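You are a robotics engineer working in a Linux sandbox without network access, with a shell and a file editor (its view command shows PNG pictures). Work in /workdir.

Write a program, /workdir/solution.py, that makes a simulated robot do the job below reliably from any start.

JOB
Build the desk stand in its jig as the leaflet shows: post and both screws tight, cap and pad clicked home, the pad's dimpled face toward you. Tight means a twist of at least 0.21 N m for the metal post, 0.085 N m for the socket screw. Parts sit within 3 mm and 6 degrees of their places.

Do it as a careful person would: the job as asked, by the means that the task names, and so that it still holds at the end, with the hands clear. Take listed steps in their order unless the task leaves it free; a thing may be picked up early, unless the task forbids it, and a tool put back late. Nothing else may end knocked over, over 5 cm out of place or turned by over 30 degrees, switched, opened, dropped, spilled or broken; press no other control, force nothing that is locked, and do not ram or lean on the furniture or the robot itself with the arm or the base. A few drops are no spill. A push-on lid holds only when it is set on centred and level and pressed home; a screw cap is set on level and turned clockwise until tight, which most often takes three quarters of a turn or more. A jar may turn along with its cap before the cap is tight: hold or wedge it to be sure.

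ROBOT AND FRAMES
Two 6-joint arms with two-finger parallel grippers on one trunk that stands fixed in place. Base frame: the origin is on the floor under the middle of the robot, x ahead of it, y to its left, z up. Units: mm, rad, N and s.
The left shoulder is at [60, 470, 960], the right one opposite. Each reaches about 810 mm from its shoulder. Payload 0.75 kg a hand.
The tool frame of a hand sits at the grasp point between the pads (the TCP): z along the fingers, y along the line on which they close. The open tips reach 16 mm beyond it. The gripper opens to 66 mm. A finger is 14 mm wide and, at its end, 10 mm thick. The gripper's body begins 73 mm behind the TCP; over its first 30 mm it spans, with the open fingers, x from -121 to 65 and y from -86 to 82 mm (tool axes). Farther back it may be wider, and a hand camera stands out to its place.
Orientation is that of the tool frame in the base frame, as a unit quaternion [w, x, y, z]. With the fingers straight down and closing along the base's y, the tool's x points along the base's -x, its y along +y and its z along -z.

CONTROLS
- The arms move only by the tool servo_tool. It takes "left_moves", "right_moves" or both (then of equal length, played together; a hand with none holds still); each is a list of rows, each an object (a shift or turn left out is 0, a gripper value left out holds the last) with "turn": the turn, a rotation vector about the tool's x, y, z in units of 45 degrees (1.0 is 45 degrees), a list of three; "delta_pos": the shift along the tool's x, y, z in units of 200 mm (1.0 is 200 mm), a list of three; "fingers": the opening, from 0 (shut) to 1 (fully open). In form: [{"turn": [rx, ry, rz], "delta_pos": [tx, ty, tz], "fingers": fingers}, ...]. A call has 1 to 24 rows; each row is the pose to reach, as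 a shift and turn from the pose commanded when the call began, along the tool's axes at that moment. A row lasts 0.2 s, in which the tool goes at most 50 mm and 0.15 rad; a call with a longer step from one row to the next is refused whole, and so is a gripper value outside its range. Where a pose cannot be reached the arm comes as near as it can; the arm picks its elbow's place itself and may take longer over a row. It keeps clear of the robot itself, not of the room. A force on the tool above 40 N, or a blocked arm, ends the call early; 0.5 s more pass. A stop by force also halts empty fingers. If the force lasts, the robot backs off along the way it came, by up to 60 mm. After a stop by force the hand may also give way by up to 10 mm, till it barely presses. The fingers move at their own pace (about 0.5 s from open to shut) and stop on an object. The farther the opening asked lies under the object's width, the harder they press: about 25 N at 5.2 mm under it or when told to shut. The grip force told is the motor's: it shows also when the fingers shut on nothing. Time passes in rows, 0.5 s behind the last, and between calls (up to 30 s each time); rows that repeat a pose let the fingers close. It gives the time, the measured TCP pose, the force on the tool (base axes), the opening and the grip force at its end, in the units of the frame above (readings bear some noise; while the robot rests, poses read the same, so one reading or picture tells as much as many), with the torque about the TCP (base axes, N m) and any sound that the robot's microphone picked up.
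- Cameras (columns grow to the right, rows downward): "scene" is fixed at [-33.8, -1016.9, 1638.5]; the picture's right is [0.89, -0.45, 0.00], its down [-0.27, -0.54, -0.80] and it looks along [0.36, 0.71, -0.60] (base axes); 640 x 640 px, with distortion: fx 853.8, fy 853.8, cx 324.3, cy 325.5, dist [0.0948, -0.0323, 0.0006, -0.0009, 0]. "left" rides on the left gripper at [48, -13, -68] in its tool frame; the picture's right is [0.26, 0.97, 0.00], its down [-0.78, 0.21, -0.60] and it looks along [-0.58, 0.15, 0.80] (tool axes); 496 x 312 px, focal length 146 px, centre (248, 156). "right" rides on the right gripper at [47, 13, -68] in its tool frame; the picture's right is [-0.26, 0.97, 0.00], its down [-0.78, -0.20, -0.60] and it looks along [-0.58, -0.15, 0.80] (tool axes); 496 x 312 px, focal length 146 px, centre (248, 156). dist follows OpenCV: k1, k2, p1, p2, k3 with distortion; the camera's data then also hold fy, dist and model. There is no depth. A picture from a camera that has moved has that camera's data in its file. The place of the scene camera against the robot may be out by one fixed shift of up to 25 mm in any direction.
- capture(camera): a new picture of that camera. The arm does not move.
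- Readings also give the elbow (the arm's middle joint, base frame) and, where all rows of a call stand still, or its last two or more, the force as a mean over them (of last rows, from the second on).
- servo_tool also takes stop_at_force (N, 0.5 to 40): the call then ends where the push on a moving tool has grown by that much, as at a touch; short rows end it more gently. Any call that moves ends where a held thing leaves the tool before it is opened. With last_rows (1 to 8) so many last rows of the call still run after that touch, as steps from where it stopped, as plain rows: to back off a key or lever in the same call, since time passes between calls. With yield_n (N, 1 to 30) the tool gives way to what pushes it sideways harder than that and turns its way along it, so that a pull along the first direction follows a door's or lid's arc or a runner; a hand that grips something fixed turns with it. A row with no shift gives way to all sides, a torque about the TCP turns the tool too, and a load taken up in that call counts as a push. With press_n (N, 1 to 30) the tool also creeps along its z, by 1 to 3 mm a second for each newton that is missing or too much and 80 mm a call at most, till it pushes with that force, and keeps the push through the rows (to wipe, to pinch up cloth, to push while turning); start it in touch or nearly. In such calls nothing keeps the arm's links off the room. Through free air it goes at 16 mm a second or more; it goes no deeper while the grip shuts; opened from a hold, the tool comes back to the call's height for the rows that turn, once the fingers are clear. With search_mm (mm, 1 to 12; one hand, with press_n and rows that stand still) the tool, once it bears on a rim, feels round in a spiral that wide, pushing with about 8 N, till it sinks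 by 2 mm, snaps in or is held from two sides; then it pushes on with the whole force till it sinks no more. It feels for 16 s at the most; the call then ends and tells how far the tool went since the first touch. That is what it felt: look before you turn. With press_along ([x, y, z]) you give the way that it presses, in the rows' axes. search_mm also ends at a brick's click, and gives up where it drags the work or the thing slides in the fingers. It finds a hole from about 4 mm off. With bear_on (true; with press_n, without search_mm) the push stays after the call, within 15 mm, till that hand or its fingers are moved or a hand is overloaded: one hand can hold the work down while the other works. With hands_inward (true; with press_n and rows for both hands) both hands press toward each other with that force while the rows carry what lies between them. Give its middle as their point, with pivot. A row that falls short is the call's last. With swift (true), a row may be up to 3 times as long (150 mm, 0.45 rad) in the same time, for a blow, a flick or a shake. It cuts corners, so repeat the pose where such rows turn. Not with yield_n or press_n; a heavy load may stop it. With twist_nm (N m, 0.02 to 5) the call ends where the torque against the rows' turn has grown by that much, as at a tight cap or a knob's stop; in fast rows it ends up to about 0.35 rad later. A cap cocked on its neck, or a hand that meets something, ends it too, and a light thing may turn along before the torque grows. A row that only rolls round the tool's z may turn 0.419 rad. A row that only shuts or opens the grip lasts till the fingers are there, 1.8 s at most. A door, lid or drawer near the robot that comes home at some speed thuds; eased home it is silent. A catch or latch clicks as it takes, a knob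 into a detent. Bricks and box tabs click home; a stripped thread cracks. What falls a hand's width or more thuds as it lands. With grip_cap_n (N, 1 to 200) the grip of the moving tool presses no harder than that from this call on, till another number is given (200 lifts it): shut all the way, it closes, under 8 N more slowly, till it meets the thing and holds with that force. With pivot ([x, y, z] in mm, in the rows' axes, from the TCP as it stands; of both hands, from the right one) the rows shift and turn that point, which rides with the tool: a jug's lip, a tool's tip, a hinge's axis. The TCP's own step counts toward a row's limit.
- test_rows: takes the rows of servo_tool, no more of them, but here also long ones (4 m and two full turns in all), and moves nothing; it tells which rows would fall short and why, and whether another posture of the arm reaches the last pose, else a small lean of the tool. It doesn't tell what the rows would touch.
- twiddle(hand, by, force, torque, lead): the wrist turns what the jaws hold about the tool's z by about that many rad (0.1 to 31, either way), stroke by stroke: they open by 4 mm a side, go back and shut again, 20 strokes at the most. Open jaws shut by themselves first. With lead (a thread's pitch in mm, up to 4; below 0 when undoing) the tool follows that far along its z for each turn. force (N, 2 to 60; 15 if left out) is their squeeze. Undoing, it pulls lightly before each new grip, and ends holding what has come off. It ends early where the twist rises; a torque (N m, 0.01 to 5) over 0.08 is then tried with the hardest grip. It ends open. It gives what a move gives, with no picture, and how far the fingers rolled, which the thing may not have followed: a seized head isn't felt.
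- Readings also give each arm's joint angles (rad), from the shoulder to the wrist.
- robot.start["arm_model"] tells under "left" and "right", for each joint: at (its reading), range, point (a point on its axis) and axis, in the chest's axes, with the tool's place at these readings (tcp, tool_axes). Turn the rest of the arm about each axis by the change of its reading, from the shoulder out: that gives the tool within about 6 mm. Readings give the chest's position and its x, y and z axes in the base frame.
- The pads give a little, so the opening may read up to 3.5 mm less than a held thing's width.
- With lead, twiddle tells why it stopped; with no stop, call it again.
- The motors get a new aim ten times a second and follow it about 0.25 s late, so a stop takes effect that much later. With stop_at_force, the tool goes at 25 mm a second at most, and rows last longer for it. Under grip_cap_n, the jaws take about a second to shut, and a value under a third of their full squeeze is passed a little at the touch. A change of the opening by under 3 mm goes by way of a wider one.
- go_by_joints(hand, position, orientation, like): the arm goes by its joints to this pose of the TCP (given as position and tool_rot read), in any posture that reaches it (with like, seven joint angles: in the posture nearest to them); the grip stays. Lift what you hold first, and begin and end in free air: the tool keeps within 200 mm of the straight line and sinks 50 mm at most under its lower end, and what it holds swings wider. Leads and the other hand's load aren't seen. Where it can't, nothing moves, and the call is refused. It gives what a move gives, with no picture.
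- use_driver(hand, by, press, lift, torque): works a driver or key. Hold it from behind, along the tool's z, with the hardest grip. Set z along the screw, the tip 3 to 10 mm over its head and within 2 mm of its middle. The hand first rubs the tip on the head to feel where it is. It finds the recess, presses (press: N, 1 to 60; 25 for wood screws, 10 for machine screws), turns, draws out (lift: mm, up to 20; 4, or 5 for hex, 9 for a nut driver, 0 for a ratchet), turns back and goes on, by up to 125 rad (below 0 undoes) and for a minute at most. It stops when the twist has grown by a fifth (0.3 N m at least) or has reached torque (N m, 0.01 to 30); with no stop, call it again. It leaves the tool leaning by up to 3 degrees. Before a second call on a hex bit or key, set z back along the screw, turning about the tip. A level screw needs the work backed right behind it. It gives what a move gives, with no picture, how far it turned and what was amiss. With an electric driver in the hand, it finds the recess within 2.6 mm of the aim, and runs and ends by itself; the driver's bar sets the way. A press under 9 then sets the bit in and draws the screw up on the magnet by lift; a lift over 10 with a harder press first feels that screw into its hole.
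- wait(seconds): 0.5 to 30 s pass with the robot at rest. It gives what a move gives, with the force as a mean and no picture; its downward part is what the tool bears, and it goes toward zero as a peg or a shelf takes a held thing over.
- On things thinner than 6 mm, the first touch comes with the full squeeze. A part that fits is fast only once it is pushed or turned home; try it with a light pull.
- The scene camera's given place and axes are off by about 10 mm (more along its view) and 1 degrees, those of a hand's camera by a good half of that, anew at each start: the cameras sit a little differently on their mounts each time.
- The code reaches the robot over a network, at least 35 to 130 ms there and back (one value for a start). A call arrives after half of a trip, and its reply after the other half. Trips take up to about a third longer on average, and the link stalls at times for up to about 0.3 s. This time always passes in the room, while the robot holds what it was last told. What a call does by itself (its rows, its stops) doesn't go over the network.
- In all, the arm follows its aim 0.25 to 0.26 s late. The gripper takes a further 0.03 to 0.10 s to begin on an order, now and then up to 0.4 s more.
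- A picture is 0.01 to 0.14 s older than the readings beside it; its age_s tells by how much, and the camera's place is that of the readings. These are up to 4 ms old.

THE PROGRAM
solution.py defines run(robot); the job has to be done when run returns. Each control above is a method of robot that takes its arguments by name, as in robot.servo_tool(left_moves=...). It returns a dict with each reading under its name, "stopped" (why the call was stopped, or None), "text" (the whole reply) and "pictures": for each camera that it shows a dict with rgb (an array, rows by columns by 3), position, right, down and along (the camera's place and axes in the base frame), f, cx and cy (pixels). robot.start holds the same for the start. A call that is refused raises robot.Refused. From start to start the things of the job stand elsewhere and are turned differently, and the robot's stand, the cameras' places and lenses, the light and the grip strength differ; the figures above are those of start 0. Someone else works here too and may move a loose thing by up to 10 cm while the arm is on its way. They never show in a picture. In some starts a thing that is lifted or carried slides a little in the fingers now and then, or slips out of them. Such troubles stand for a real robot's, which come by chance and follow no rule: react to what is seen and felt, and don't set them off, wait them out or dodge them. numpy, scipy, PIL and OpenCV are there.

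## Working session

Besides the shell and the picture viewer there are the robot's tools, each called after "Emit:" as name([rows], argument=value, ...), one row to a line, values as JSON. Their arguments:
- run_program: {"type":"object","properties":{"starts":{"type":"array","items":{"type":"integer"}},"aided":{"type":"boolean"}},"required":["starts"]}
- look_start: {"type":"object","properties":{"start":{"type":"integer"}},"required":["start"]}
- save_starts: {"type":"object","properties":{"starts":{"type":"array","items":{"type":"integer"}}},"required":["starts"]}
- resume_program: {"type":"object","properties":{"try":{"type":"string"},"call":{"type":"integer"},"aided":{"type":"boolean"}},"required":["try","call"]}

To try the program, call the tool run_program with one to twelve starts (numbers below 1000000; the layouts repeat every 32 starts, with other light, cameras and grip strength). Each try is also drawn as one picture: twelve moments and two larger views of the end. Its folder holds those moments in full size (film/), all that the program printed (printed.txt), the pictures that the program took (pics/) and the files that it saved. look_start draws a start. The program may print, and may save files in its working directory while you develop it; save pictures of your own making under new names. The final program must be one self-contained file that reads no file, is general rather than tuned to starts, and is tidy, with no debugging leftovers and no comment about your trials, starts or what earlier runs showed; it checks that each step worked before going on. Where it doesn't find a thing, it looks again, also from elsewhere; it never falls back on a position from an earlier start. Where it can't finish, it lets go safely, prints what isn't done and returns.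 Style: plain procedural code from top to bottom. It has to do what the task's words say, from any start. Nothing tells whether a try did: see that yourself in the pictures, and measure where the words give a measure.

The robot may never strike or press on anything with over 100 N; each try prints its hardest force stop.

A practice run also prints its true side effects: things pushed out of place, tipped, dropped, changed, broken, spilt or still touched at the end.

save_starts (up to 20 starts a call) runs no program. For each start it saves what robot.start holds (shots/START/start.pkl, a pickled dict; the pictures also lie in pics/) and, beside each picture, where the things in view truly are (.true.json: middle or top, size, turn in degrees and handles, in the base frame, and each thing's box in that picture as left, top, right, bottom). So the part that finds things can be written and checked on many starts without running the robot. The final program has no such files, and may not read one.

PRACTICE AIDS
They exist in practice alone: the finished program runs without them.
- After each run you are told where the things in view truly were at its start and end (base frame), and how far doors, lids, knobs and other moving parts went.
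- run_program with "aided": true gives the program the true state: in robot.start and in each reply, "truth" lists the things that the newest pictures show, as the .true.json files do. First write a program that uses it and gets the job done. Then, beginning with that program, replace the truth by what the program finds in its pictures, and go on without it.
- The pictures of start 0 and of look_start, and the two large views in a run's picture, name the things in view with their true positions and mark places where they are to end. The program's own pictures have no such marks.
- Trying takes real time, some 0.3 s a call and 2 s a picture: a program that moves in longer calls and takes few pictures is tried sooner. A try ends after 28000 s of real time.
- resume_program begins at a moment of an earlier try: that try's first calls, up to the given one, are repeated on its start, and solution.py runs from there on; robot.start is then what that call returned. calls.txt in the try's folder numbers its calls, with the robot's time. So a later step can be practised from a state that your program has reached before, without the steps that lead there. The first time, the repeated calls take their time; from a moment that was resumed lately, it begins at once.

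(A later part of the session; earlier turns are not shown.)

```bash
cd /workdir; cat src/p3*; cat src/p4*
```

```text
# ---------------------------------------------------------------- seeing

def project(view, points):
    """Pixels of points given in the camera's frame."""
    return view['f'] * points[..., :2] / np.maximum(points[..., 2:], 1) + view['centre']


def sample(image, pixels, way=cv2.INTER_LINEAR):
    pixels = pixels.astype(np.float32)
    return cv2.remap(image, pixels[..., 0], pixels[..., 1], way, borderMode=cv2.BORDER_REPLICATE)


def finger_points(points, side, gap):
    return (points + [0, gap / 2, 0]) * [1, side, 1]


def view_from(hand, picture):
    """A picture made ready for matching: its gradients, its thin edges and the pixels free of the fingers."""
    view = {'hand': hand, 'rgb': picture['rgb'], 'gap': gap_of(hand), 'f': picture['f'],
            'centre': np.array([picture['cx'], picture['cy']]) - .5,
            'joints': joints_at(hand, camera_reading(picture) @ invert(state['mount'][hand]), state['joints'][hand], .07 * DEG)}
    smooth = cv2.GaussianBlur(255 * (picture['rgb'].astype(np.float32) / 255) ** .8, (0, 0), .7)
    gx, gy = view['gradient'] = cv2.Sobel(smooth, -1, 1, 0) / 8, cv2.Sobel(smooth, -1, 0, 1) / 8
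    double = np.dstack([(gx * gx - gy * gy).mean(2), 2 * (gx * gy).mean(2)])
    strength, angle = np.hypot(double[..., 0], double[..., 1]) ** .5, np.arctan2(double[..., 1], double[..., 0]) / 2
    grid, step = np.dstack(np.mgrid[:angle.shape[0], :angle.shape[1]][::-1]), np.dstack([np.cos(angle), np.sin(angle)])
    ridge = (strength > 2) & (strength >= sample(strength, grid + step)) & (strength >= sample(strength, grid - step))
    covered = np.zeros(angle.shape, np.uint8)
    for side in (-1, 1):
        for half in (FINGER_BLADE, FINGER_ROOT):
            hull = project(view, apply(invert(camera_seat(hand)), finger_points(half, side, view['gap'])))
            cv2.fillConvexPoly(covered, cv2.convexHull(hull.round().astype(np.int32)), 1)
    view['free'] = cv2.dilate(covered, np.ones((5, 5))) == 0
    view['edges'] = (double * (view['free'] * ridge / (strength * (strength + 8) + 1e-6))[..., None]).astype(np.float32)
    return view


def snapshot(hand):
    view = view_from(hand, state['robot'].capture(camera=hand)['pictures'][hand])
    set_joints(hand, view['joints'])
    return view


def finger_outline(view, seat):
    """Pixels along the clear edges of the open fingers, their outward normals, and which are the long ones."""
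    pixels, normals, long = [], [], []
    for side in (-1, 1):
        near = side == SIDE[view['hand']]
        for k, edge in enumerate(FINGER_EDGES):
            if near and k == 3:
                continue
            a, b, inner = apply(invert(seat), finger_points(edge, side, view['gap']))
            share = (.25 if near else .6) if k == 4 else 1
            line = project(view, a + np.outer(np.linspace(0, share, 16 if k else 4), b - a))
            normal = (line[-1] - line[0])[::-1] * [-1, 1] / np.linalg.norm(line[-1] - line[0])
            pixels.append(line)
            normals += [normal * np.sign(normal @ (line[0] - project(view, inner)))] * len(line)
            long += [k < 3] * len(line)
    return np.vstack(pixels), np.array(normals), np.array(long)


def seat_camera(view):
    """Finds how the camera sits on its hand from the outline of the fingers."""
    hand = view['hand']
    grey = cv2.GaussianBlur(view['rgb'].astype(np.float32).mean(2), (0, 0), .6)
    flat = cv2.GaussianBlur(np.clip(grey, 30, 90), (0, 0), 2)
    place = frame(p=MOUNT[hand][:3, 3])

    def outline(d):
        return finger_outline(view, place @ from_twist(d) @ invert(place) @ MOUNT[hand])

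    def contrast(d):
        pixels, normals, long = outline(d)
        return (sample(flat, (pixels + 4 * normals)[None, long]) - sample(flat, (pixels - 4 * normals)[None, long])).mean()

    d = np.zeros(6)
    for step, n in ((4, 3), (2, 1), (1, 1)):
        d = max((d + np.r_[shift * step, 0, 0, 0] for shift in np.mgrid[-n:n + 1, -n:n + 1, -n:n + 1].reshape(3, -1).T), key=contrast)
    prior = np.diag(ARM_SPREAD[-6:] ** -2.)
    for reach in (7, 5, 4, 3, 3, 2, 2):
        pixels, normals, _ = outline(d)
        steps = np.arange(-reach - 1, reach + 1.01, .25)
        profile = sample(grey, pixels[:, None] + steps[:, None] * normals[:, None])
        rise, steps = profile[:, 4:] - profile[:, :-4], steps[2:-2]
        merit = rise * (sample(grey, pixels[:, None] + (steps[:, None] - 3) * normals[:, None]) < 80)
        best = merit.argmax(1)
        peak = np.maximum(rise - rise[np.arange(len(best)), best, None] / 2, 0) * (abs(steps - steps[best, None]) < 2.1)
        offset = (peak * steps).sum(1) / (peak.sum(1) + 1e-9)
        inside = ((pixels > 5) & (pixels < np.array(grey.shape[::-1]) - 6)).all(1)
        weight = inside * (merit.max(1) > 12) / (1 + (3 * offset / reach) ** 2) ** 2
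        H = np.array([((outline(d + 1e-4 * e)[0] - pixels) * normals).sum(1) / 1e-4 for e in np.eye(6)]).T
        information = H.T @ (H * weight[:, None])
        d = d + np.linalg.solve(information + prior, H.T @ (weight * offset) - prior @ d)
    state['errors'][hand][-6:] = d
    state['cov'][np.ix_(SLOT[hand][-6:], SLOT[hand][-6:])] = (
        np.linalg.inv(information + prior) + np.diag(spread(.3, .4, .1, .1) ** 2))


def visible_edges(view, camera, name, pose, margin=2.):
    """The edge points of a thing that the view shows: points, their directions and their weights."""
    solids, (middle, radius) = SHAPES[kind_of(name)], BALL[kind_of(name)]
    seen = invert(camera) @ pose
    eye = invert(seen)[:3, 3]
    distance = np.linalg.norm(eye - middle)
    step = max(1.2, distance / 75, radius / 40)
    points, ways = edge_points(solids, eye, step)
    ahead = apply(seen, points)
    pixels = project(view, ahead)
    keep = (ahead[:, 2] > 20) & ((pixels > 4) & (pixels < np.array(view['free'].shape[::-1]) - 5)).all(1)
    keep[keep] = view['free'][tuple(pixels[keep].round().astype(int).T[::-1])]
    keep[keep] = ~hidden(solids, points[keep], eye, -.15)
    for other in things:
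        if other != name and keep.any():
            into = invert(pose_of(other)) @ pose
            other_middle, other_radius = BALL[kind_of(other)]
            way = apply(invert(into), other_middle) - eye
            along = np.clip(way @ (middle - eye) / distance ** 2, 0, 1)
            if np.linalg.norm(way - along * (middle - eye)) < other_radius + radius:
                grow = margin if {things[other]['on'], things.get(name, {}).get('on')} & set(HANDS) else -.15
                keep[keep] = ~hidden(SHAPES[kind_of(other)], apply(into, points[keep]), apply(into, eye), grow)
    points, ways = points[keep], ways[keep]
    length = np.linalg.norm(project(view, apply(seen, points + step * ways)) - pixels[keep], axis=1)
    return points, ways, np.minimum(length / 1.8, 1)


def edge_layout(view, seen, points, ways):
    """Pixels and normals of edge points, and how the pixels move with a twist of the thing."""
    ahead = apply(seen, points)
    pixels = project(view, ahead)
    lens = np.zeros((len(points), 2, 3))
    lens[:, 0, 0] = lens[:, 1, 1] = 1
    lens[:, :, 2] = -ahead[:, :2] / ahead[:, 2:]
    lens = (lens * view['f'] / ahead[:, 2, None, None]) @ seen[:3, :3]
    along = np.einsum('nij,nj->ni', lens, ways)
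    normals = along[:, ::-1] * [-1, 1] / (np.linalg.norm(along, axis=1, keepdims=True) + 1e-9)
    return pixels, normals, np.concatenate([lens, np.cross(points[:, None], lens)], axis=2)


def doubled(normals):
    return np.stack([normals[..., 0] ** 2 - normals[..., 1] ** 2, 2 * normals[..., 0] * normals[..., 1]], axis=-1)


def widened(edges, blur):
    edges = cv2.GaussianBlur(edges, (0, 0), blur) * (2.5 * blur)
    return edges / np.maximum(1, np.hypot(edges[..., :1], edges[..., 1:]))


def edge_offsets(view, pixels, normals, width):
    """How far along its normal the nearest fitting edge lies from each pixel, and how clear it is."""
    steps = np.arange(-np.ceil(5 * width + 2), np.ceil(5 * width + 2) + 1) / 2
    gx, gy = (sample(g, pixels[:, None] + steps[:, None] * normals[:, None], cv2.INTER_CUBIC) for g in view['gradient'])
    nx, ny = normals[:, 0, None, None], normals[:, 1, None, None]
    along, across = np.sqrt(((gx * nx + gy * ny) ** 2).mean(2)), np.sqrt(((gy * nx - gx * ny) ** 2).mean(2))
    middle = along[:, 1:-1]
    peak = (middle > along[:, :-2]) & (middle >= along[:, 2:]) & (across[:, 1:-1] < .6 * middle) & (middle > 2)
    merit = peak * middle / (middle + 20) * np.exp(-.5 * (steps[1:-1] / (width + .4)) ** 2)
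    best, rows = merit.argmax(1), np.arange(len(pixels))
    a, b, c = (along[rows, best + k] for k in range(3))
    return steps[best + 1] + .25 * (a - c) / np.minimum(a - 2 * b + c, -1e-6), peak[rows, best] * b / (b + 8)


def search(view, seen, edges, cov):
    """The twist, within the doubt, that lays the edge points best on the picture's edges."""
    random = state['random']
    points, ways, weights = (e[::len(edges[0]) // 130 + 1] for e in edges)
    pixels, normals, motion = edge_layout(view, seen, points, ways)
    values, vectors = np.linalg.eigh(cov)
    root = vectors * np.sqrt(np.maximum(values, 0))
    effect = np.einsum('ni,nij->nj', normals, motion) @ root * np.sqrt(weights / weights.sum())[:, None]
    _, sizes, basis = np.linalg.svd(effect, full_matrices=False)
    root, sizes = (root @ basis.T)[:, sizes > .5], sizes[sizes > .5]
    if not len(sizes):
        return np.zeros(6)
    count = int(np.clip(30 * np.prod(np.maximum(sizes, 1)), 200, 3000))
    trials = random.normal(0, 1.3, (count, len(sizes)))
    blur = np.clip(sizes[0] / 4, 1.2, 4)
    for _ in range(4):
        moved = pixels + (motion.reshape(-1, 6) @ root @ trials.T).T.reshape(len(trials), -1, 2)
        fit = (sample(widened(view['edges'], blur), moved) * doubled(normals)).sum(2) @ weights / weights.sum()
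        best = trials[np.argsort(.004 * (trials ** 2).sum(1) - fit)[:24]]
        trials = np.vstack([best] + [best + random.normal(0, 1, best.shape) * np.minimum(.7 * blur / sizes, .6) for _ in range(14)])
        blur = max(.9, .65 * blur)
    return root @ best[0]


def match(view, camera, name, pose, cov):
    """Fits a thing's edges to a view. Gives the twist to the fit, its information, its support and its size."""
    edges = visible_edges(view, camera, name, pose)
    if edges[2].sum() < 8:
        return None
    twist = search(view, invert(camera) @ pose, edges, cov)
    points, ways, weights = visible_edges(view, camera, name, pose @ from_twist(twist))
    if weights.sum() < 8:
        return None
    for width in (1.1, .9, .7, .6, .6):
        pixels, normals, motion = edge_layout(view, invert(camera) @ pose @ from_twist(twist), points, ways)
        offsets, clear = edge_offsets(view, pixels, normals, width)
        H = np.einsum('ni,nij->nj', normals, motion)
        weight = weights * clear / (1 + (offsets / (1.3 * width)) ** 2) ** 2
        information, pull = H.T @ (H * weight[:, None]), H.T @ (weight * (offsets + H @ twist))
        twist = cov @ np.linalg.solve(np.eye(6) + 4 * information @ cov, 4 * pull)
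    support = (weights * clear * np.exp(-.5 * (offsets / .8) ** 2)).sum() / weights.sum()
    measured = twist + np.linalg.solve(information + np.diag(spread(100, 100, 200, 200) ** -2.), pull - information @ twist)
    return {'twist': measured, 'fit': twist, 'information': information, 'support': support, 'size': weights.sum()}


def track(view, name, least=.25):
    """Refines a thing's pose, and the arm's errors, by a view. Gives the match, None where it isn't in view."""
    (camera, camera_J), (pose, J) = locate_camera(view['hand']), locate(name)
    middle, radius = BALL[kind_of(name)]
    way = apply(invert(pose), camera[:3, 3]) - middle
    distance = np.linalg.norm(way)
    if distance > 25 * radius or distance > 450 + radius or apply(invert(camera) @ pose, middle)[2] < -radius:
        return None
    J = adjoint(invert(pose)) @ (J - camera_J)
    # What the edge models themselves are good for: little doubt across the line of sight, more along it.
    slack = np.diag(spread(.15 + distance / 600, .15 + distance / 600, 30 / radius, 20 / radius) ** 2)
    slack[:3, :3] += np.outer(way, way) * (.006 + .3 / (radius + 8)) ** 2
    slack = adjoint(frame(p=middle)) @ slack @ adjoint(frame(p=middle)).T
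    found = match(view, camera, name, pose, J @ state['cov'] @ J.T + slack)
    if found and found['support'] > least:
        correct(J, np.linalg.solve(np.eye(6) + found['information'] @ slack, found['information']), found['twist'])
    return found


def support_of(view, name, least=.25):
    found = track(view, name, least) if name in things else None
    return found['support'] if found else 0.


def track_all(view, name):
    """Tracks the fixtures, what is built and one more thing. Gives how well that one shows."""
    for other in (*FIXTURES, *state['built']):
        if other != name:
            support_of(view, other)
    return support_of(view, name)


def look(hand, name):
    return track_all(snapshot(hand), name)


# ---------------------------------------------------------------- moving

REACH = 594.
LEAN, ROLL = np.eye(6)[[1, 5]]
RUN_UP = np.array([.55, -.6, -.8, 0, 0, 1.2]) * DEG
STIFFNESS = .8
OVER_LOOSE = TABLE + 130
PINCH = np.array([3., 0., 10.])
FINGER_POINTS = np.vstack([np.linspace(a, b, 6) for a, b in (
    ((9, 0, 16.5), (22, 7, -55)), ((-2, 0, 16.5), (-23, 6, -46)), ((9, 6, 16.5), (19, 24, -28)), ((-2, 6, 16.5), (-19, 24, -28)),
    ((20, 30, -36), (22, 45, -60)), ((-20, 30, -36), (-22, 45, -60)), ((3, 12, 2), (0, 45, -60)))])
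BODY_POINTS = np.array([(x, y, z) for xs, ys, zs in (
    ((-20, 0, 20), np.linspace(-86, 86, 9), (-73, -103)), ((42, 65), (-26, 0, 26), (-62, -90)),
    ((-45, -70, -95, -121), (-26, 0, 26), (-82, -130)), ((-36, 0, 36), (-36, 0, 36), (-130, -165, -200, -235)))
    for x in xs for y in ys for z in zs], float)
ARM_MARGINS = np.r_[np.zeros(2 * len(FINGER_POINTS)), np.full(len(BODY_POINTS), 6), np.full(8, 42)]


def order(control, **arguments):
    """Calls the robot. A part that slips out, or an arm that is stopped, ends the step at hand."""
    reply = getattr(state['robot'], control)(**arguments)
    state['sounds'] += reply.get('heard') or ''
    if reply['stopped']:
        state['command'] = dict.fromkeys(HANDS)
    if control != 'go_by_joints' or reply['stopped']:
        take_reply(reply)
        for hand in HANDS:
            name = held_by(hand)
            if name and (gap_of(hand) < things[name]['width'] - 5.5 or 'left the tool' in (reply['stopped'] or '')):
                lose(name, True)
                raise RuntimeError('the ' + name + ' slipped out')
    if reply['stopped']:
        raise RuntimeError('an arm was stopped')
    return reply


def lose(name, dropped):
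    state['lost'][name], state['dropped'] = pose_of(name), name if dropped else None
    del things[name]


def tool_pose(point, heading, tilt=0.):
    """The tool pinching at a point, its camera looking along a heading, its fingers tilted that way."""
    return frame(rot_z(heading) @ rot_y(-tilt) @ DOWN, point) @ frame(p=-PINCH)


def raised(T, height):
    return frame(T[:3, :3], T[:3, 3] + height * UP)


def within_reach(hand, T, reach=REACH):
    """The pose, drawn toward the shoulder at its own height as far as the arm needs."""
    T = T.copy()
    while stretch(hand, T) > reach:
        inward = (SHOULDER[hand] - T[:3, 3] + WRIST * T[:3, 2])[:2]
        T[:2, 3] += 2 * inward / np.linalg.norm(inward)
    return T


def readings_for(hand, T):
    """The joint readings at which the tool truly is at T."""
    q = joints_for(hand, T)
    return q - error_basis(hand, q) @ state['errors'][hand][:-6]


def leg(hand, start, end, pace):
    """Poses along a straight line, turning as the joints would, a row apart."""
    q0, q1 = joints_for(hand, start), joints_for(hand, end)
    count = int(1 + max(np.linalg.norm(end[:3, 3] - start[:3, 3]) / pace, abs(q1 - q0).max() / .13))
    return [frame(chain(hand, q0 + s * (q1 - q0))[0][:3, :3], start[:3, 3] + s * (end[:3, 3] - start[:3, 3]))
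            for s in np.arange(1, count + 1) / count]


def friction(q):
    """A joint rests at its command plus a lag, give or take a band. Gives both; the shoulder's grow with its load."""
    links = chain('left', q)[3]
    shoulder = .58 * np.hypot(*(links[0] + links[1])[:2])
    return np.array([0, .25 + shoulder, .55, 0, 0, 0]) * DEG, np.array([.15, shoulder, .3, .15, .25, .28]) * DEG


def at_ease(hand):
    """The command that leaves every joint where it is, in the middle of its band."""
    return state['joints'][hand] - friction(state['joints'][hand])[0]


def swing(hand, *aims):
    """Commands the joints to aims that are close by, and lets them come to rest."""
    for aim in aims:
        T = within_reach(hand, chain(hand, aim)[0], REACH + 6)
        order('go_by_joints', hand=hand, position=T[:3, 3].tolist(), like=list(state['reply'][hand + '_joint angles']),
              orientation=np.roll(Rotation.from_matrix(T[:3, :3]).as_quat(), 1).tolist())
        state['command'][hand] = T
    order('wait', seconds=.5)


def steer(hand, aims, gap=None):
    """Commands the joints through a list of aims."""
    if state['command'][hand] is None:
        swing(hand, at_ease(hand))
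    poses = [state['command'][hand]]
    for q in aims:
        T = within_reach(hand, chain(hand, q)[0], REACH + 5)
        start, step = poses[-1], to_twist(invert(poses[-1]) @ T)
        turn = .41 if abs(step[:5]).max() < 1e-7 else .147
        count = int(1 + max(np.linalg.norm(step[:3]) / 49, np.linalg.norm(step[3:]) / turn))
        poses += [start @ from_twist(step * (k + 1) / count) for k in range(count)]
    state['command'][hand] = None
    while len(poses) > 1:
        shifts = [to_twist(invert(poses[0]) @ T) for T in poses[1:25]]
        count = next((k + 1 for k, d in enumerate(shifts) if np.linalg.norm(d[3:]) > 2.7), len(shifts))
        rows = [{'delta_pos': (d[:3] / 200).tolist(), 'turn': (d[3:] / (45 * DEG)).tolist()} for d in shifts[:count]]
        if gap is not None:
            rows[0]['fingers'] = gap / OPENING
        if 'out of reach' in order('servo_tool', **{hand + '_moves': rows})['text']:
            return swing(hand, at_ease(hand))
        del poses[:count]
    state['command'][hand] = poses[0]


def move(hand, *goals, pace=40., gap=None):
    """Takes the tool through true poses along straight lines, easing into the last."""
    poses = [pose_of(hand)]
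    for goal in goals:
        poses += leg(hand, poses[-1], goal, pace)
    path = [readings_for(hand, T) for T in poses]
    path[-1:] = [path[-1] + share * (path[-2] - path[-1]) for share in (.35, .1, 0, 0, 0)]
    aims, edge = [], np.zeros(6)
    for before, q in zip(path, path[1:]):
        lag, band = friction(q)
        edge = np.clip(edge + 8 * (q - before), -band, band)
        aims.append(q - lag + edge)
    steer(hand, aims, gap)
    if np.linalg.norm((pose_of(hand) - within_reach(hand, goals[-1], REACH + 5))[:3, 3]) > 18:
        swing(hand, at_ease(hand))
        raise RuntimeError('the ' + hand + ' arm fell short')


def joint_effects(hand, point):
    """How a point that rides on the hand shifts and turns with each joint."""
    _, axes, points, _ = chain(hand, state['joints'][hand])
    return np.c_[np.cross(axes, point - points), axes].T


def miss_of(hand, goal, spot):
    return apply(goal, spot) - apply(pose_of(hand), spot)


def is_at(hand, goal, spot, side, height):
    miss = miss_of(hand, goal, spot)
    return np.hypot(*miss[:2]) < side and abs(miss[2]) < height and np.trace(goal[:3, :3].T @ pose_of(hand)[:3, :3]) > 2.9993


def settle(hand, goal, spot, side, height, tries):
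    """Brings a spot on the tool to where the goal has it.

    Single joints stick and jump, but the same short run-up of all joints ends alike each time.
    So the run-up is repeated, its aim trimmed by the last miss.
    """
    J = joint_effects(hand, apply(pose_of(hand), spot))
    away = RUN_UP.copy()
    away[3:5] = np.clip(-np.linalg.lstsq(J[:2, 3:5], J[:2] @ RUN_UP, rcond=.01)[0], -3 * DEG, 3 * DEG)
    for attempt in range(tries):
        if is_at(hand, goal, spot, side, height):
            break
        q = readings_for(hand, at(*state['trim'][hand]) @ goal)
        lag, band = friction(q)
        edge = np.sign(away) * band
        swing(hand, q - lag + away + edge, q - lag - edge)
        miss = miss_of(hand, goal, spot)
        state['trim'][hand] = np.clip(state['trim'][hand] + miss * (.85 if abs(miss).max() > 1 else .55), -5, 5)


def sink(hand, depth):
    """Lowers the shoulder's command by some mm; where the hand is held up, each mm presses with about 0.8 N. Gives the way gone."""
    tip = apply(pose_of(hand), PINCH)
    shoulder = joints_for(hand, state['command'][hand])[1] - depth / joint_effects(hand, tip)[2, 1]
    swing(hand, at_ease(hand) * (1 - LEAN) + shoulder * LEAN)
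    return tip[2] - apply(pose_of(hand), PINCH)[2]


def glide(hand, goal):
    """Goes on to a pose a little farther down, where a part that is held fits closely."""
    q = readings_for(hand, at(*state['trim'][hand]) @ goal)
    lag, band = friction(q)
    edge = np.clip(4 * (q - state['joints'][hand]) / DEG, -1, 1)
    swing(hand, q - lag + band * edge, q - lag + band * np.maximum(edge, 2 * LEAN - 1))


def relax(hand):
    steer(hand, [at_ease(hand)])


def set_gap(hand, gap):
    order('servo_tool', **{hand + '_moves': [{'fingers': gap / OPENING}] * 2})


def held_by(hand):
    return next((name for name, thing in things.items() if thing['on'] == hand), None)


def arm_points(hand, T, gap):
    """Points on the fingers, the gripper and the forearm."""
    elbow, wrist = chain(hand, joints_for(hand, T))[2][2:4]
    fingers = [finger_points(FINGER_POINTS, side, gap) for side in (-1, 1)]
    return np.vstack([apply(T, np.vstack(fingers + [BODY_POINTS])), np.linspace(wrist, elbow, 8)])


def room_round(points, but=()):
    """How far points stay from the known things."""
    room = np.full(points.shape[:-1], FREE)
    if 'leaflet' in state:
        local = apply(invert(state['leaflet']), points)
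        room[local[..., 1] > -40] = clearance(BACKDROP, local[local[..., 1] > -40])
    for name in things:
        if name not in but:
            local, (middle, radius) = apply(invert(pose_of(name)), points), BALL[kind_of(name)]
            near = np.linalg.norm(local - middle, axis=-1) < radius + 60
            room[near] = np.minimum(room[near], clearance(SHAPES[kind_of(name)], local[near]))
    return room


def arm_room(hand, poses, gap, but=()):
    """For each pose, the room that is left between the arm and the things or the table."""
    points = np.array([arm_points(hand, T, gap) for T in poses])
    room = np.minimum(room_round(points, but), points[..., 2] - TABLE + 4)
    return (room - ARM_MARGINS).min(1)


def joints_allow(hand, T):
    q = joints_for(hand, T)
    return stretch(hand, T) <= REACH and (q > JOINT_LOW).all() and (q < JOINT_HIGH).all()


def travel(hand, goal, gap=None):
    """Goes up, across as low as is clear of everything, and down to the goal."""
    start, load = pose_of(hand), held_by(hand)
    hanging = np.array([[0., 0., 17.]])
    if load:
        hanging = np.vstack([hanging, apply(things[load]['pose'], edge_points(SHAPES[kind_of(load)], FREE * UP, 8.)[0])])
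    lowest = [apply(T, hanging)[:, 2].min() for T in (start, goal)]
    far = np.linalg.norm(goal[:2, 3] - start[:2, 3]) > 40 or np.trace(goal[:3, :3].T @ start[:3, :3]) < 2.9
    for level in np.arange(OVER_LOOSE if far else min(lowest), 1100, 20):
        over = [within_reach(hand, raised(T, max(0, level - low)), max(584, stretch(hand, T))) for T, low in zip((start, goal), lowest)]
        path = over[:1] + leg(hand, *over, 20)
        if (arm_room(hand, path, max(gap or 0, gap_of(hand)), [load]).min() > 6 * far
                and room_round(np.array([apply(T, hanging) for T in path]), [load]).min() > 6 + 8 * far):
            break
    move(hand, *over, goal, gap=gap)


def park(hand):
    place = tool_pose((270, -SIDE[hand] * 470, 1040), 0)
    if np.linalg.norm(pose_of(hand)[:3, 3] - place[:3, 3]) > 60:
        travel(hand, place)
```

```bash
cd /workdir; cat src/p5*; cat src/p7*
```

```text
# ---------------------------------------------------------------- finding

CELL = 2.
GROUNDS = TABLE + np.array([0, 3, 8])
BENCH = (230, 810, -590, 430)
# Where the hands look from: x, y, heading and tilt in degrees.
STATIONS = {
    'right': [(340, -430, 0, 0), (340, -240, -20, 0), (340, -120, 30, 0), (340, 0, 0, 0), (440, -10, 35, 15), (440, -130, -10, 15),
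              (520, -130, 20, 30), (440, -280, 20, 15), (540, -280, -15, 30), (640, -350, -25, 18), (650, -480, 25, 18),
              (550, -450, 0, 30), (440, -450, -20, 15)],
    'left': [(340, 340, 0, 0), (340, 190, 20, 0), (340, 60, -30, 0), (340, -30, 0, 0), (440, 0, -35, 15), (520, 50, -20, 30),
             (440, 130, 10, 15), (540, 180, 15, 30), (550, 330, 0, 30), (440, 320, -10, 15)]}
ANY_WAY = np.arange(0, 360, 7.5) * DEG
ACROSS = np.arange(-130, -49, 2.) * DEG
# How the tones (mat, dark, unlike all round it, and a constant) speak for a thing: on its top and round its foot.
TONES = dict.fromkeys(('foot', 'dome', 'sleeve', 'collar', 'cap', 'holder', 'pad'), ((0, 1, 0, 0), (0, -1, 0, 0)))
TONES.update(dict.fromkeys(FIXTURES, ((-1, -1, 0, 1), (1, 0, 0, -1))))
TONES.update(dict.fromkeys(('post', 'weight', 'nylon', 'cup'), ((-1, -1, 0, 1), (0, -1, 0, 0))))
TONES.update(arm=((-1, 0, 0, 1), (1, 0, 0, -1)), screw=((0, 0, 3, 0), (0, -1, -1, 0)))


def recall(view):
    """Sets the arm's readings back to those of an earlier view and gives the camera's pose."""
    set_joints(view['hand'], view['joints'])
    return locate_camera(view['hand'])[0]


def tones_of(view):
    """For each pixel: how much it is mat, dark, and a small spot unlike its surroundings."""
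    colour = cv2.GaussianBlur(view['rgb'].astype(np.float32), (0, 0), .6)
    green = (colour[..., 1] - colour[..., 0]) / (colour[..., 1] + 15)
    mat = view['free'] & (green > .25) & (colour[..., 1] > 70)
    mat_green, mat_light = (np.median(green[mat]), np.median(colour[mat, 1])) if mat.sum() > 300 else (.5, 160)
    dark = np.clip((.8 - colour[..., 1] / mat_light) / .25, 0, 1)
    usual = cv2.medianBlur(view['rgb'], 21)
    odd = np.clip(4 * abs(colour - usual).max(2) / (usual[..., 1] + mat_light / 4), 0, 1).astype(np.float32)
    ends = [np.round(10 * np.array([np.cos(a), np.sin(a)])).astype(int) for a in np.arange(0, 180, 11.25) * DEG]
    strokes = [cv2.line(np.zeros((21, 21), np.uint8), (10 - end).tolist(), (10 + end).tolist(), 1) for end in ends]
    spot = odd - np.max([cv2.morphologyEx(odd, cv2.MORPH_OPEN, stroke) for stroke in strokes], axis=0)
    return np.dstack([np.clip(2 * green / mat_green - .6, 0, 1) * (1 - dark), dark, spot * (usual[..., 1] > .6 * mat_light),
                      view['free']]).astype(np.float32)


def unexplained(view):
    """The view with its camera's pose, the plates passing for mat, and what stands up from the ground blanked out."""
    camera, tones, shown = recall(view), tones_of(view), np.ones(view['free'].shape, np.float32)

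    def paint(image, name, solid, value):
        ahead = apply(invert(camera) @ pose_of(name), edge_points([solid[:8] + (True,)], FREE * UP, 4.)[0])
        if (ahead[:, 2] > 15).any():
            cv2.fillConvexPoly(image, cv2.convexHull(project(view, ahead[ahead[:, 2] > 15]).round().astype(np.int32)), value)
        return image

    for name in FIXTURES if 'rack' in things else ():
        tones[..., 0] = paint(tones[..., 0].copy(), name, SHAPES[name][0], 1)
    for name in things:
        for solid in SHAPES[kind_of(name)][name in FIXTURES:]:
            paint(shown, name, solid, 0)
    shown = cv2.erode(shown, np.ones((3, 3)))
    tones[..., 3] *= shown
    return dict(view, camera=camera, edges=view['edges'] * shown[..., None], tones=tones)


def plan_views(views, box, blur):
    views = [unexplained(view) for view in views]
    return functools.cache(lambda height: plan_view(views, height, box, blur))


def plan_view(views, height, box, blur):
    """The views' edges, as doubled angles, and their colour, laid on a level plane and averaged."""
    xs, ys = np.arange(box[0], box[1], CELL), np.arange(box[2], box[3], CELL)
    grid = np.dstack([*np.meshgrid(xs, ys, indexing='ij'), np.full((len(xs), len(ys)), height)]).astype(np.float32)
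    edges, tones, cover = 0, 0, 1e-3
    for view in views:
        camera = view['camera']
        rows, columns = np.nonzero(view['edges'].any(2))
        double = view['edges'][rows, columns] @ [1, 1j]
        angle = np.angle(double) / 2
        ends = []
        for shift in (0, 1):
            pixels = np.c_[columns - shift * np.sin(angle), rows + shift * np.cos(angle)]
            rays = np.c_[(pixels - view['centre']) / view['f'], np.ones(len(rows))] @ camera[:3, :3].T
            ends.append((camera[:2, 3] + rays[:, :2] * (camera[2, 3] - height) / np.maximum(-rays[:, 2:], .05)) @ [1, 1j])
        way = ends[1] - ends[0]
        i, j = ((ends[0].real - box[0]) / CELL).round().astype(int), ((ends[0].imag - box[2]) / CELL).round().astype(int)
        on = (i >= 0) & (i < len(xs)) & (j >= 0) & (j < len(ys))
        marks = (abs(double) * way ** 2 / (abs(way) * CELL + 1e-9))[on]
        laid = np.dstack([np.bincount((i * len(ys) + j)[on], part, grid.size // 3).reshape(grid.shape[:2])
                          for part in (marks.real, marks.imag)]).astype(np.float32)
        ahead = apply(invert(camera).astype(np.float32), grid)
        shown = cv2.remap(view['tones'], *project(view, ahead).astype(np.float32).transpose(2, 0, 1), cv2.INTER_LINEAR)
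        weight = shown[..., 3:] * (np.clip((camera[2, 3] - height) / np.linalg.norm(ahead, axis=2), 0, 1) ** 4)[..., None]
        edges, tones, cover = edges + weight * widened(laid, blur / CELL), tones + weight * shown[..., :3], cover + weight
    return (edges / (cover + .1)).astype(np.float32), (tones / (cover + [0, 0, .15])).astype(np.float32)


@functools.cache
def template(kind):
    """What a kind of thing shows in plan views: level edges with their weights, points on its top, points round its foot."""
    solids, (middle, radius) = SHAPES[kind], BALL[kind]
    points, ways = edge_points(solids, (0, 0, FREE), max(2., radius / 9))
    points, ways = points[ways[:, 2] == 0], ways[ways[:, 2] == 0] @ [1, 1j, 0]
    eyes = [np.array([150 * np.cos(a), 150 * np.sin(a), 300]) for a in np.arange(6) * 60 * DEG]
    weights = np.mean([~hidden(solids, points, eye, -.15) for eye in eyes], axis=0) ** 2
    span = np.linspace(-radius - 7, radius + 7, 41)
    floor = np.c_[np.repeat(span, 41) + middle[0], np.tile(span, 41) + middle[1], np.zeros(41 * 41)]
    tops = np.vstack([floor[clearance([s], floor + (s[4] - 1.2) * UP) < -1] + s[4] * UP for s in solids if s[8]])
    tops = tops[~hidden(solids, tops, FREE * UP, -.15)]
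    away = clearance([s[:3] + (-FREE, FREE) + s[5:] for s in solids], floor)
    around = floor[(away > 3) & (away < 5 + radius / 12)]
    keep = weights > .1
    return points[keep], ways[keep], weights[keep] / weights[keep].sum(), tops[::len(tops) // 25 + 1], around[::len(around) // 25 + 1]


def sightings(kind, plans, box, yaws, base=TABLE, count=4):
    """The free places in a box where a kind of thing fits the plan views best: (merit, pose)."""
    points, ways, weights, tops, around = template(kind)
    border = int(2 * BALL[kind][1] / CELL) + 8
    shape = plans(base)[0].shape[:2]
    padded = {}

    def add(merit, points, yaw, layer, shares):
        cells = (points @ rot_z(yaw).T / CELL).round().astype(int) + border
        for (i, j, _), height, share in zip(cells, np.round((base + points[:, 2]) / 3) * 3, np.broadcast_to(shares, len(points))):
            if (height, layer) not in padded:
                edges, tones = plans(height)
                image = edges[..., layer] if layer < 2 else tones @ np.float32(TONES[kind][layer - 2][:3]) + TONES[kind][layer - 2][3]
                padded[height, layer] = cv2.copyMakeBorder(np.ascontiguousarray(image), *[border] * 4, cv2.BORDER_CONSTANT)
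            cv2.scaleAdd(padded[height, layer][i:i + shape[0], j:j + shape[1]], share, merit, merit)

    best, best_yaw = np.full(shape, -1, np.float32), np.zeros(shape)
    for yaw in yaws:
        merit = np.zeros(shape, np.float32)
        double = weights * (ways * np.exp(1j * yaw)) ** 2
        add(merit, points, yaw, 0, double.real)
        add(merit, points, yaw, 1, double.imag)
        add(merit, tops, yaw, 2, .3 / len(tops))
        add(merit, around, yaw, 3, .3 / len(around))
        best_yaw[merit > best] = yaw
        best = np.maximum(best, merit)
    best[cv2.blur(plans(TABLE)[1][..., 0], (border, border)) < .15] = -1
    found, cross = [], 4 * np.vstack([np.eye(3), -np.eye(3)])
    for _ in range(80):
        i, j = np.unravel_index(best.argmax(), shape)
        pose = at(box[0] + i * CELL, box[2] + j * CELL, base, best_yaw[i, j])
        if any(ground(point) == base for point in apply(pose, cross)) and room_round(apply(pose, footprint(kind))).min() > -2:
            found.append((best[i, j], pose))
        cv2.circle(best, (int(j), int(i)), 7, -1, -1)
        if len(found) == count:
            break
    return found


def ground(point):
    """The height of the table or of the plate that lies at a point."""
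    for name in FIXTURES:
        plate = SHAPES[name][0]
        if name in things and clearance([plate], apply(invert(pose_of(name)), point) * [1, 1, 0]) <= 0:
            return TABLE + plate[4]
    return TABLE


@functools.cache
def footprint(kind):
    """Points low on a thing, in its middle and round its side, that must stay clear of other things."""
    points = np.vstack([edge_points([s[:8] + (True,) for s in SHAPES[kind]], FREE * UP, 4.)[0], np.zeros(3)])
    return np.c_[points[:, :2], np.maximum(points[:, 2], 2.5 if kind in FIXTURES else 9)]


def refine(views, names, least=.3):
    for view in views:
        recall(view)
        for name in names:
            track(view, name, least)


def find_jig(views):
    box, found = (230, 620, -400, 220), []
    for view in views:
        if view['middling']:
            found += [(*best, recall(view)) for best in sightings('jig', plan_views([view], box, 5), box, ACROSS[::2], count=1)]
    _, pose, camera = max(found, key=lambda best: best[0])
    put('jig', None, pose, spread(20, .1, .1, 5))
    refine(sorted(views, key=lambda view: np.linalg.norm(recall(view)[:2, 3] - camera[:2, 3])), ['jig'], .35)


def find_leaflet(mat):
    cells, found = np.dstack(np.mgrid[-125:126, -125:126, :1][..., 0]) * CELL, []
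    for yaw in np.arange(-105, -74) * DEG:
        local = cells @ rot_z(yaw)
        away = clearance([block(0, 50, -1, 1, 420, 100)], local)
        inside, rim = away < 0, (away > 0) & (away < 12) & (local[..., 1] < 30)
        merit = cv2.filter2D(mat, -1, rim / rim.sum() - inside / inside.sum())
        i, j = np.unravel_index(merit.argmax(), merit.shape)
        found.append((merit[i, j], at(BENCH[0] + i * CELL, BENCH[2] + j * CELL, TABLE, yaw)))
    state['leaflet'] = max(found, key=lambda best: best[0])[1]


def backing(name, pose, views):
    """How well the nearest views bear out a part at a pose."""
    middle, radius = BALL[kind_of(name)]
    cov = np.diag(spread(2.5, .1, .1, 0 if kind_of(name) in ROUND else 5) ** 2)
    supports = []
    for view in sorted(views, key=lambda view: np.linalg.norm(recall(view)[:3, 3] - pose[:3, 3])):
        found = match(view, recall(view), name, pose, cov)
        supports += [found['support']] if found else []
        if len(supports) == 4:
            break
    return sum(supports) / max(len(supports), 2)


def likely_poses(name, views, plans, box):
    """Where the views show a loose part, from the best place on."""
    kind = kind_of(name)
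    things.pop(name, None)
    counts = (10, 3, 5) if kind == 'screw' else (4,)
    found = [best for base, count in zip(GROUNDS, counts)
             for best in sightings(kind, plans, box, [0] if kind in ROUND else ANY_WAY, base, count)]
    return sorted(((merit + 1.5 * backing(name, pose, views), pose) for merit, pose in found), key=lambda best: -best[0])


def put_loose(name, pose):
    put(name, None, pose, spread(3, .1, .1, 0 if kind_of(name) in ROUND else 6))


def tour(hand, stations, height=975):
    park(OTHER[hand])
    views = []
    for x, y, heading, tilt in stations:
        T = within_reach(hand, tool_pose((x, y, height), heading * DEG, tilt * DEG), 584)
        if joints_allow(hand, T) and arm_room(hand, [T], OPENING)[0] > 8:
            travel(hand, T, gap=OPENING)
            views.append(dict(snapshot(hand), middling=x < 400 and abs(y) < 130))
    return views


def survey(views):
    find_jig(views)
    plans = plan_views(views, BENCH, 2.5)
    find_leaflet(plans(TABLE)[1][..., 0])
    for name in FIXTURES[1:]:
        put(name, None, sightings(name, plans, BENCH, ACROSS, count=1)[0][1], spread(4, .1, .1, 2))
    refine(views, FIXTURES, .35)
    put('pad', 'rack', at(z=9), spread(1.5, .3, 1, 1.5))
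    for k, number in enumerate('12'):
        put('weight' + number, 'tray', at(-47.5 + 95 * k, 0, 16), spread(.6, .2, .1, 0))
        put('nylon' + number, 'board', at(BOARD_POSTS[k], 0, 16), spread(.4, .2, .1, 0))
        put('cup' + number, 'board', at(BOARD_POSTS[k + 2], 0, 16), spread(.5, .2, .1, 0))
    plans = plan_views(views, BENCH, 2)
    for name in ('dome', 'foot', 'sleeve', 'post', 'collar', 'cap', 'arm', 'holder'):
        for merit, pose in likely_poses(name, views, plans, BENCH)[:1]:
            put_loose(name, pose)
    refine(views, list(things))
    plans = plan_views(views, BENCH, 1.6)
    screws = likely_poses('screw1', views, plans, BENCH)
    state['mat'] = plans(TABLE)[1][..., 0]
    take_reply(state['reply'])
    return [pose for merit, pose in screws]


# ---------------------------------------------------------------- the job

def seen_close(name, pose, height=0.):
    """Looks closely at a place where a part seems to be. Keeps it there only if it is."""
    put_loose(name, pose)
    loosen(name, spread(0, height, height, 0))
    way = best_way(name, efforts(name, pose, 25), np.zeros((len(HANDS), *grips_on(kind_of(name))[2].shape)), True)
    if way['cost'] >= FREE / 2 or not approach(name, way):
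        del things[name]
    return name in things


def is_over_seat(name, point):
    return SEATS[name][0] in ('jig', *state['built']) and np.hypot(*(point - seat_of(name)[:3, 3])[:2]) < 12


def find_again(name):
    """Looks for a part round where it last was, then over the whole bench."""
    x, y, _ = middle = state['lost'].pop(name, at(450, -80, TABLE))[:3, 3]
    if state['dropped'] == name:
        state['dropped'], origin = None, state['origin'][1]
        caught = [seat_of(name) @ at(z=z) for z in (SEATS[name][3], 2)] if is_over_seat(name, middle) else []
        if any(seen_close(name, pose, 2.5) for pose in caught) or (np.hypot(*(origin[:3, 3] - middle)[:2]) < 30 and seen_close(name, origin)):
            return
    hand = min(HANDS, key=lambda hand: np.linalg.norm(middle - SHOULDER[hand]))
    out = np.arctan2(y - SHOULDER[hand][1], x - SHOULDER[hand][0])
    ring = [(x - 90 * np.cos(a), y - 90 * np.sin(a), a / DEG, 10) for a in out + np.array([-80, -30, 30, 80]) * DEG]
    near = (max(x - 140, BENCH[0]), x + 140, y - 140, y + 140)
    whole = [(hand, [(x + 25, y - 30, heading + 25, tilt) for x, y, heading, tilt in STATIONS[hand]]) for hand in HANDS]
    views = []
    for box, rounds in ((near, [(hand, ring)]), (BENCH, whole)):
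        for hand, stations in rounds:
            views += tour(hand, stations, 965 if box is near else 990)
        poses = likely_poses(name, views, plan_views(views, box, 1.8), box) if views else []
        take_reply(state['reply'])
        if any(seen_close(name, pose) for merit, pose in poses[:4]):
            return
    raise RuntimeError('the ' + name + ' is not to be seen')


def take(name, aside=False):
    """Gets a part into a hand that can fit it, by way of a free spot where that is needed, or only sets it aside."""
    for attempt in range(6):
        if name not in things:
            find_again(name)
        way, spot = plan_carry(name, attempt < 2, aside)
        if not approach(name, way):
            lose(name, False)
            continue
        pick(name, way)
        if spot is not None:
            set_down(name, way, spot)
        if spot is None or aside:
            return way
    raise RuntimeError('the ' + name + ' could not be taken')


def slid_home(name):
    """Looks whether a part that left the fingers over its seat has found the way down by itself."""
    if state['dropped'] != name or not is_over_seat(name, state['lost'][name][:3, 3]):
        return False
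    if not is_seated(name, state['origin'][0]['hand'], state['lost'][name], .42):
        del things[name]
    return name in things


def fit(name):
    if name not in state['built'] and not slid_home(name):
        way = take(name)
        hand, kind = way['hand'], kind_of(name)
        for _ in range(2):
            bring(name, way)
            if enter(name, hand) and (kind in SMALL or (press_home if kind in ('cap', 'pad') else lower)(name, hand)):
                break
        else:
            raise RuntimeError('the ' + name + ' did not go home')
        if not let_go(name, way):
            lose(name, True)
            raise RuntimeError('the ' + name + ' is not on its seat')
    state['built'] += [name] * (name not in state['built'])
    if name in THREADS:
        tighten(name)


def back_off():
    """Puts a held part back where it was, and lifts the hands clear."""
    for hand in HANDS:
        if held_by(hand):
            set_down(held_by(hand), *state['origin'])
        elif arm_room(hand, [pose_of(hand)], gap_of(hand))[0] < 15:
            open_and_rise(hand, gap_of(hand) - 8)


def persist(step, *arguments):
    """Does a step, and starts it anew after a trouble."""
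    for attempt in range(4):
        try:
            if attempt:
                back_off()
            return step(*arguments)
        except (RuntimeError, state['robot'].Refused) as trouble:
            print('Trouble:', trouble)
    raise RuntimeError('gave up')


def find_all():
    places = iter(survey([view for hand in HANDS for view in tour(hand, STATIONS[hand])])[:7])
    for name in ('screw1', 'screw2'):
        any(seen_close(name, pose) for pose in places if room_round(apply(pose, footprint('screw'))).min() > -2)


def clear_jig():
    for name in ('screw1', 'screw2'):
        if name not in things:
            find_again(name)
        x, y, _ = apply(invert(pose_of('jig')), pose_of(name)[:3, 3])
        if np.hypot(x, y) < 68 or (0 < x < 125 and abs(y) < 30):
            take(name, aside=True)


def build(names):
    for name in names:
        persist(fit, name)
        state['done'].append(name)


def withdraw():
    back_off()
    for hand in HANDS:
        park(hand)


def run(robot):
    begin(robot)
    for hand in HANDS:
        seat_camera(view_from(hand, robot.start['pictures'][hand]))
    try:
        persist(find_all)
        persist(clear_jig)
        build(SEATS)
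    except RuntimeError:
        print('Not done:', ', '.join(name for name in SEATS if name not in state['done']))
    try:
        persist(withdraw)
    except RuntimeError:
        print('Not done: the hands are not back at the sides')
```

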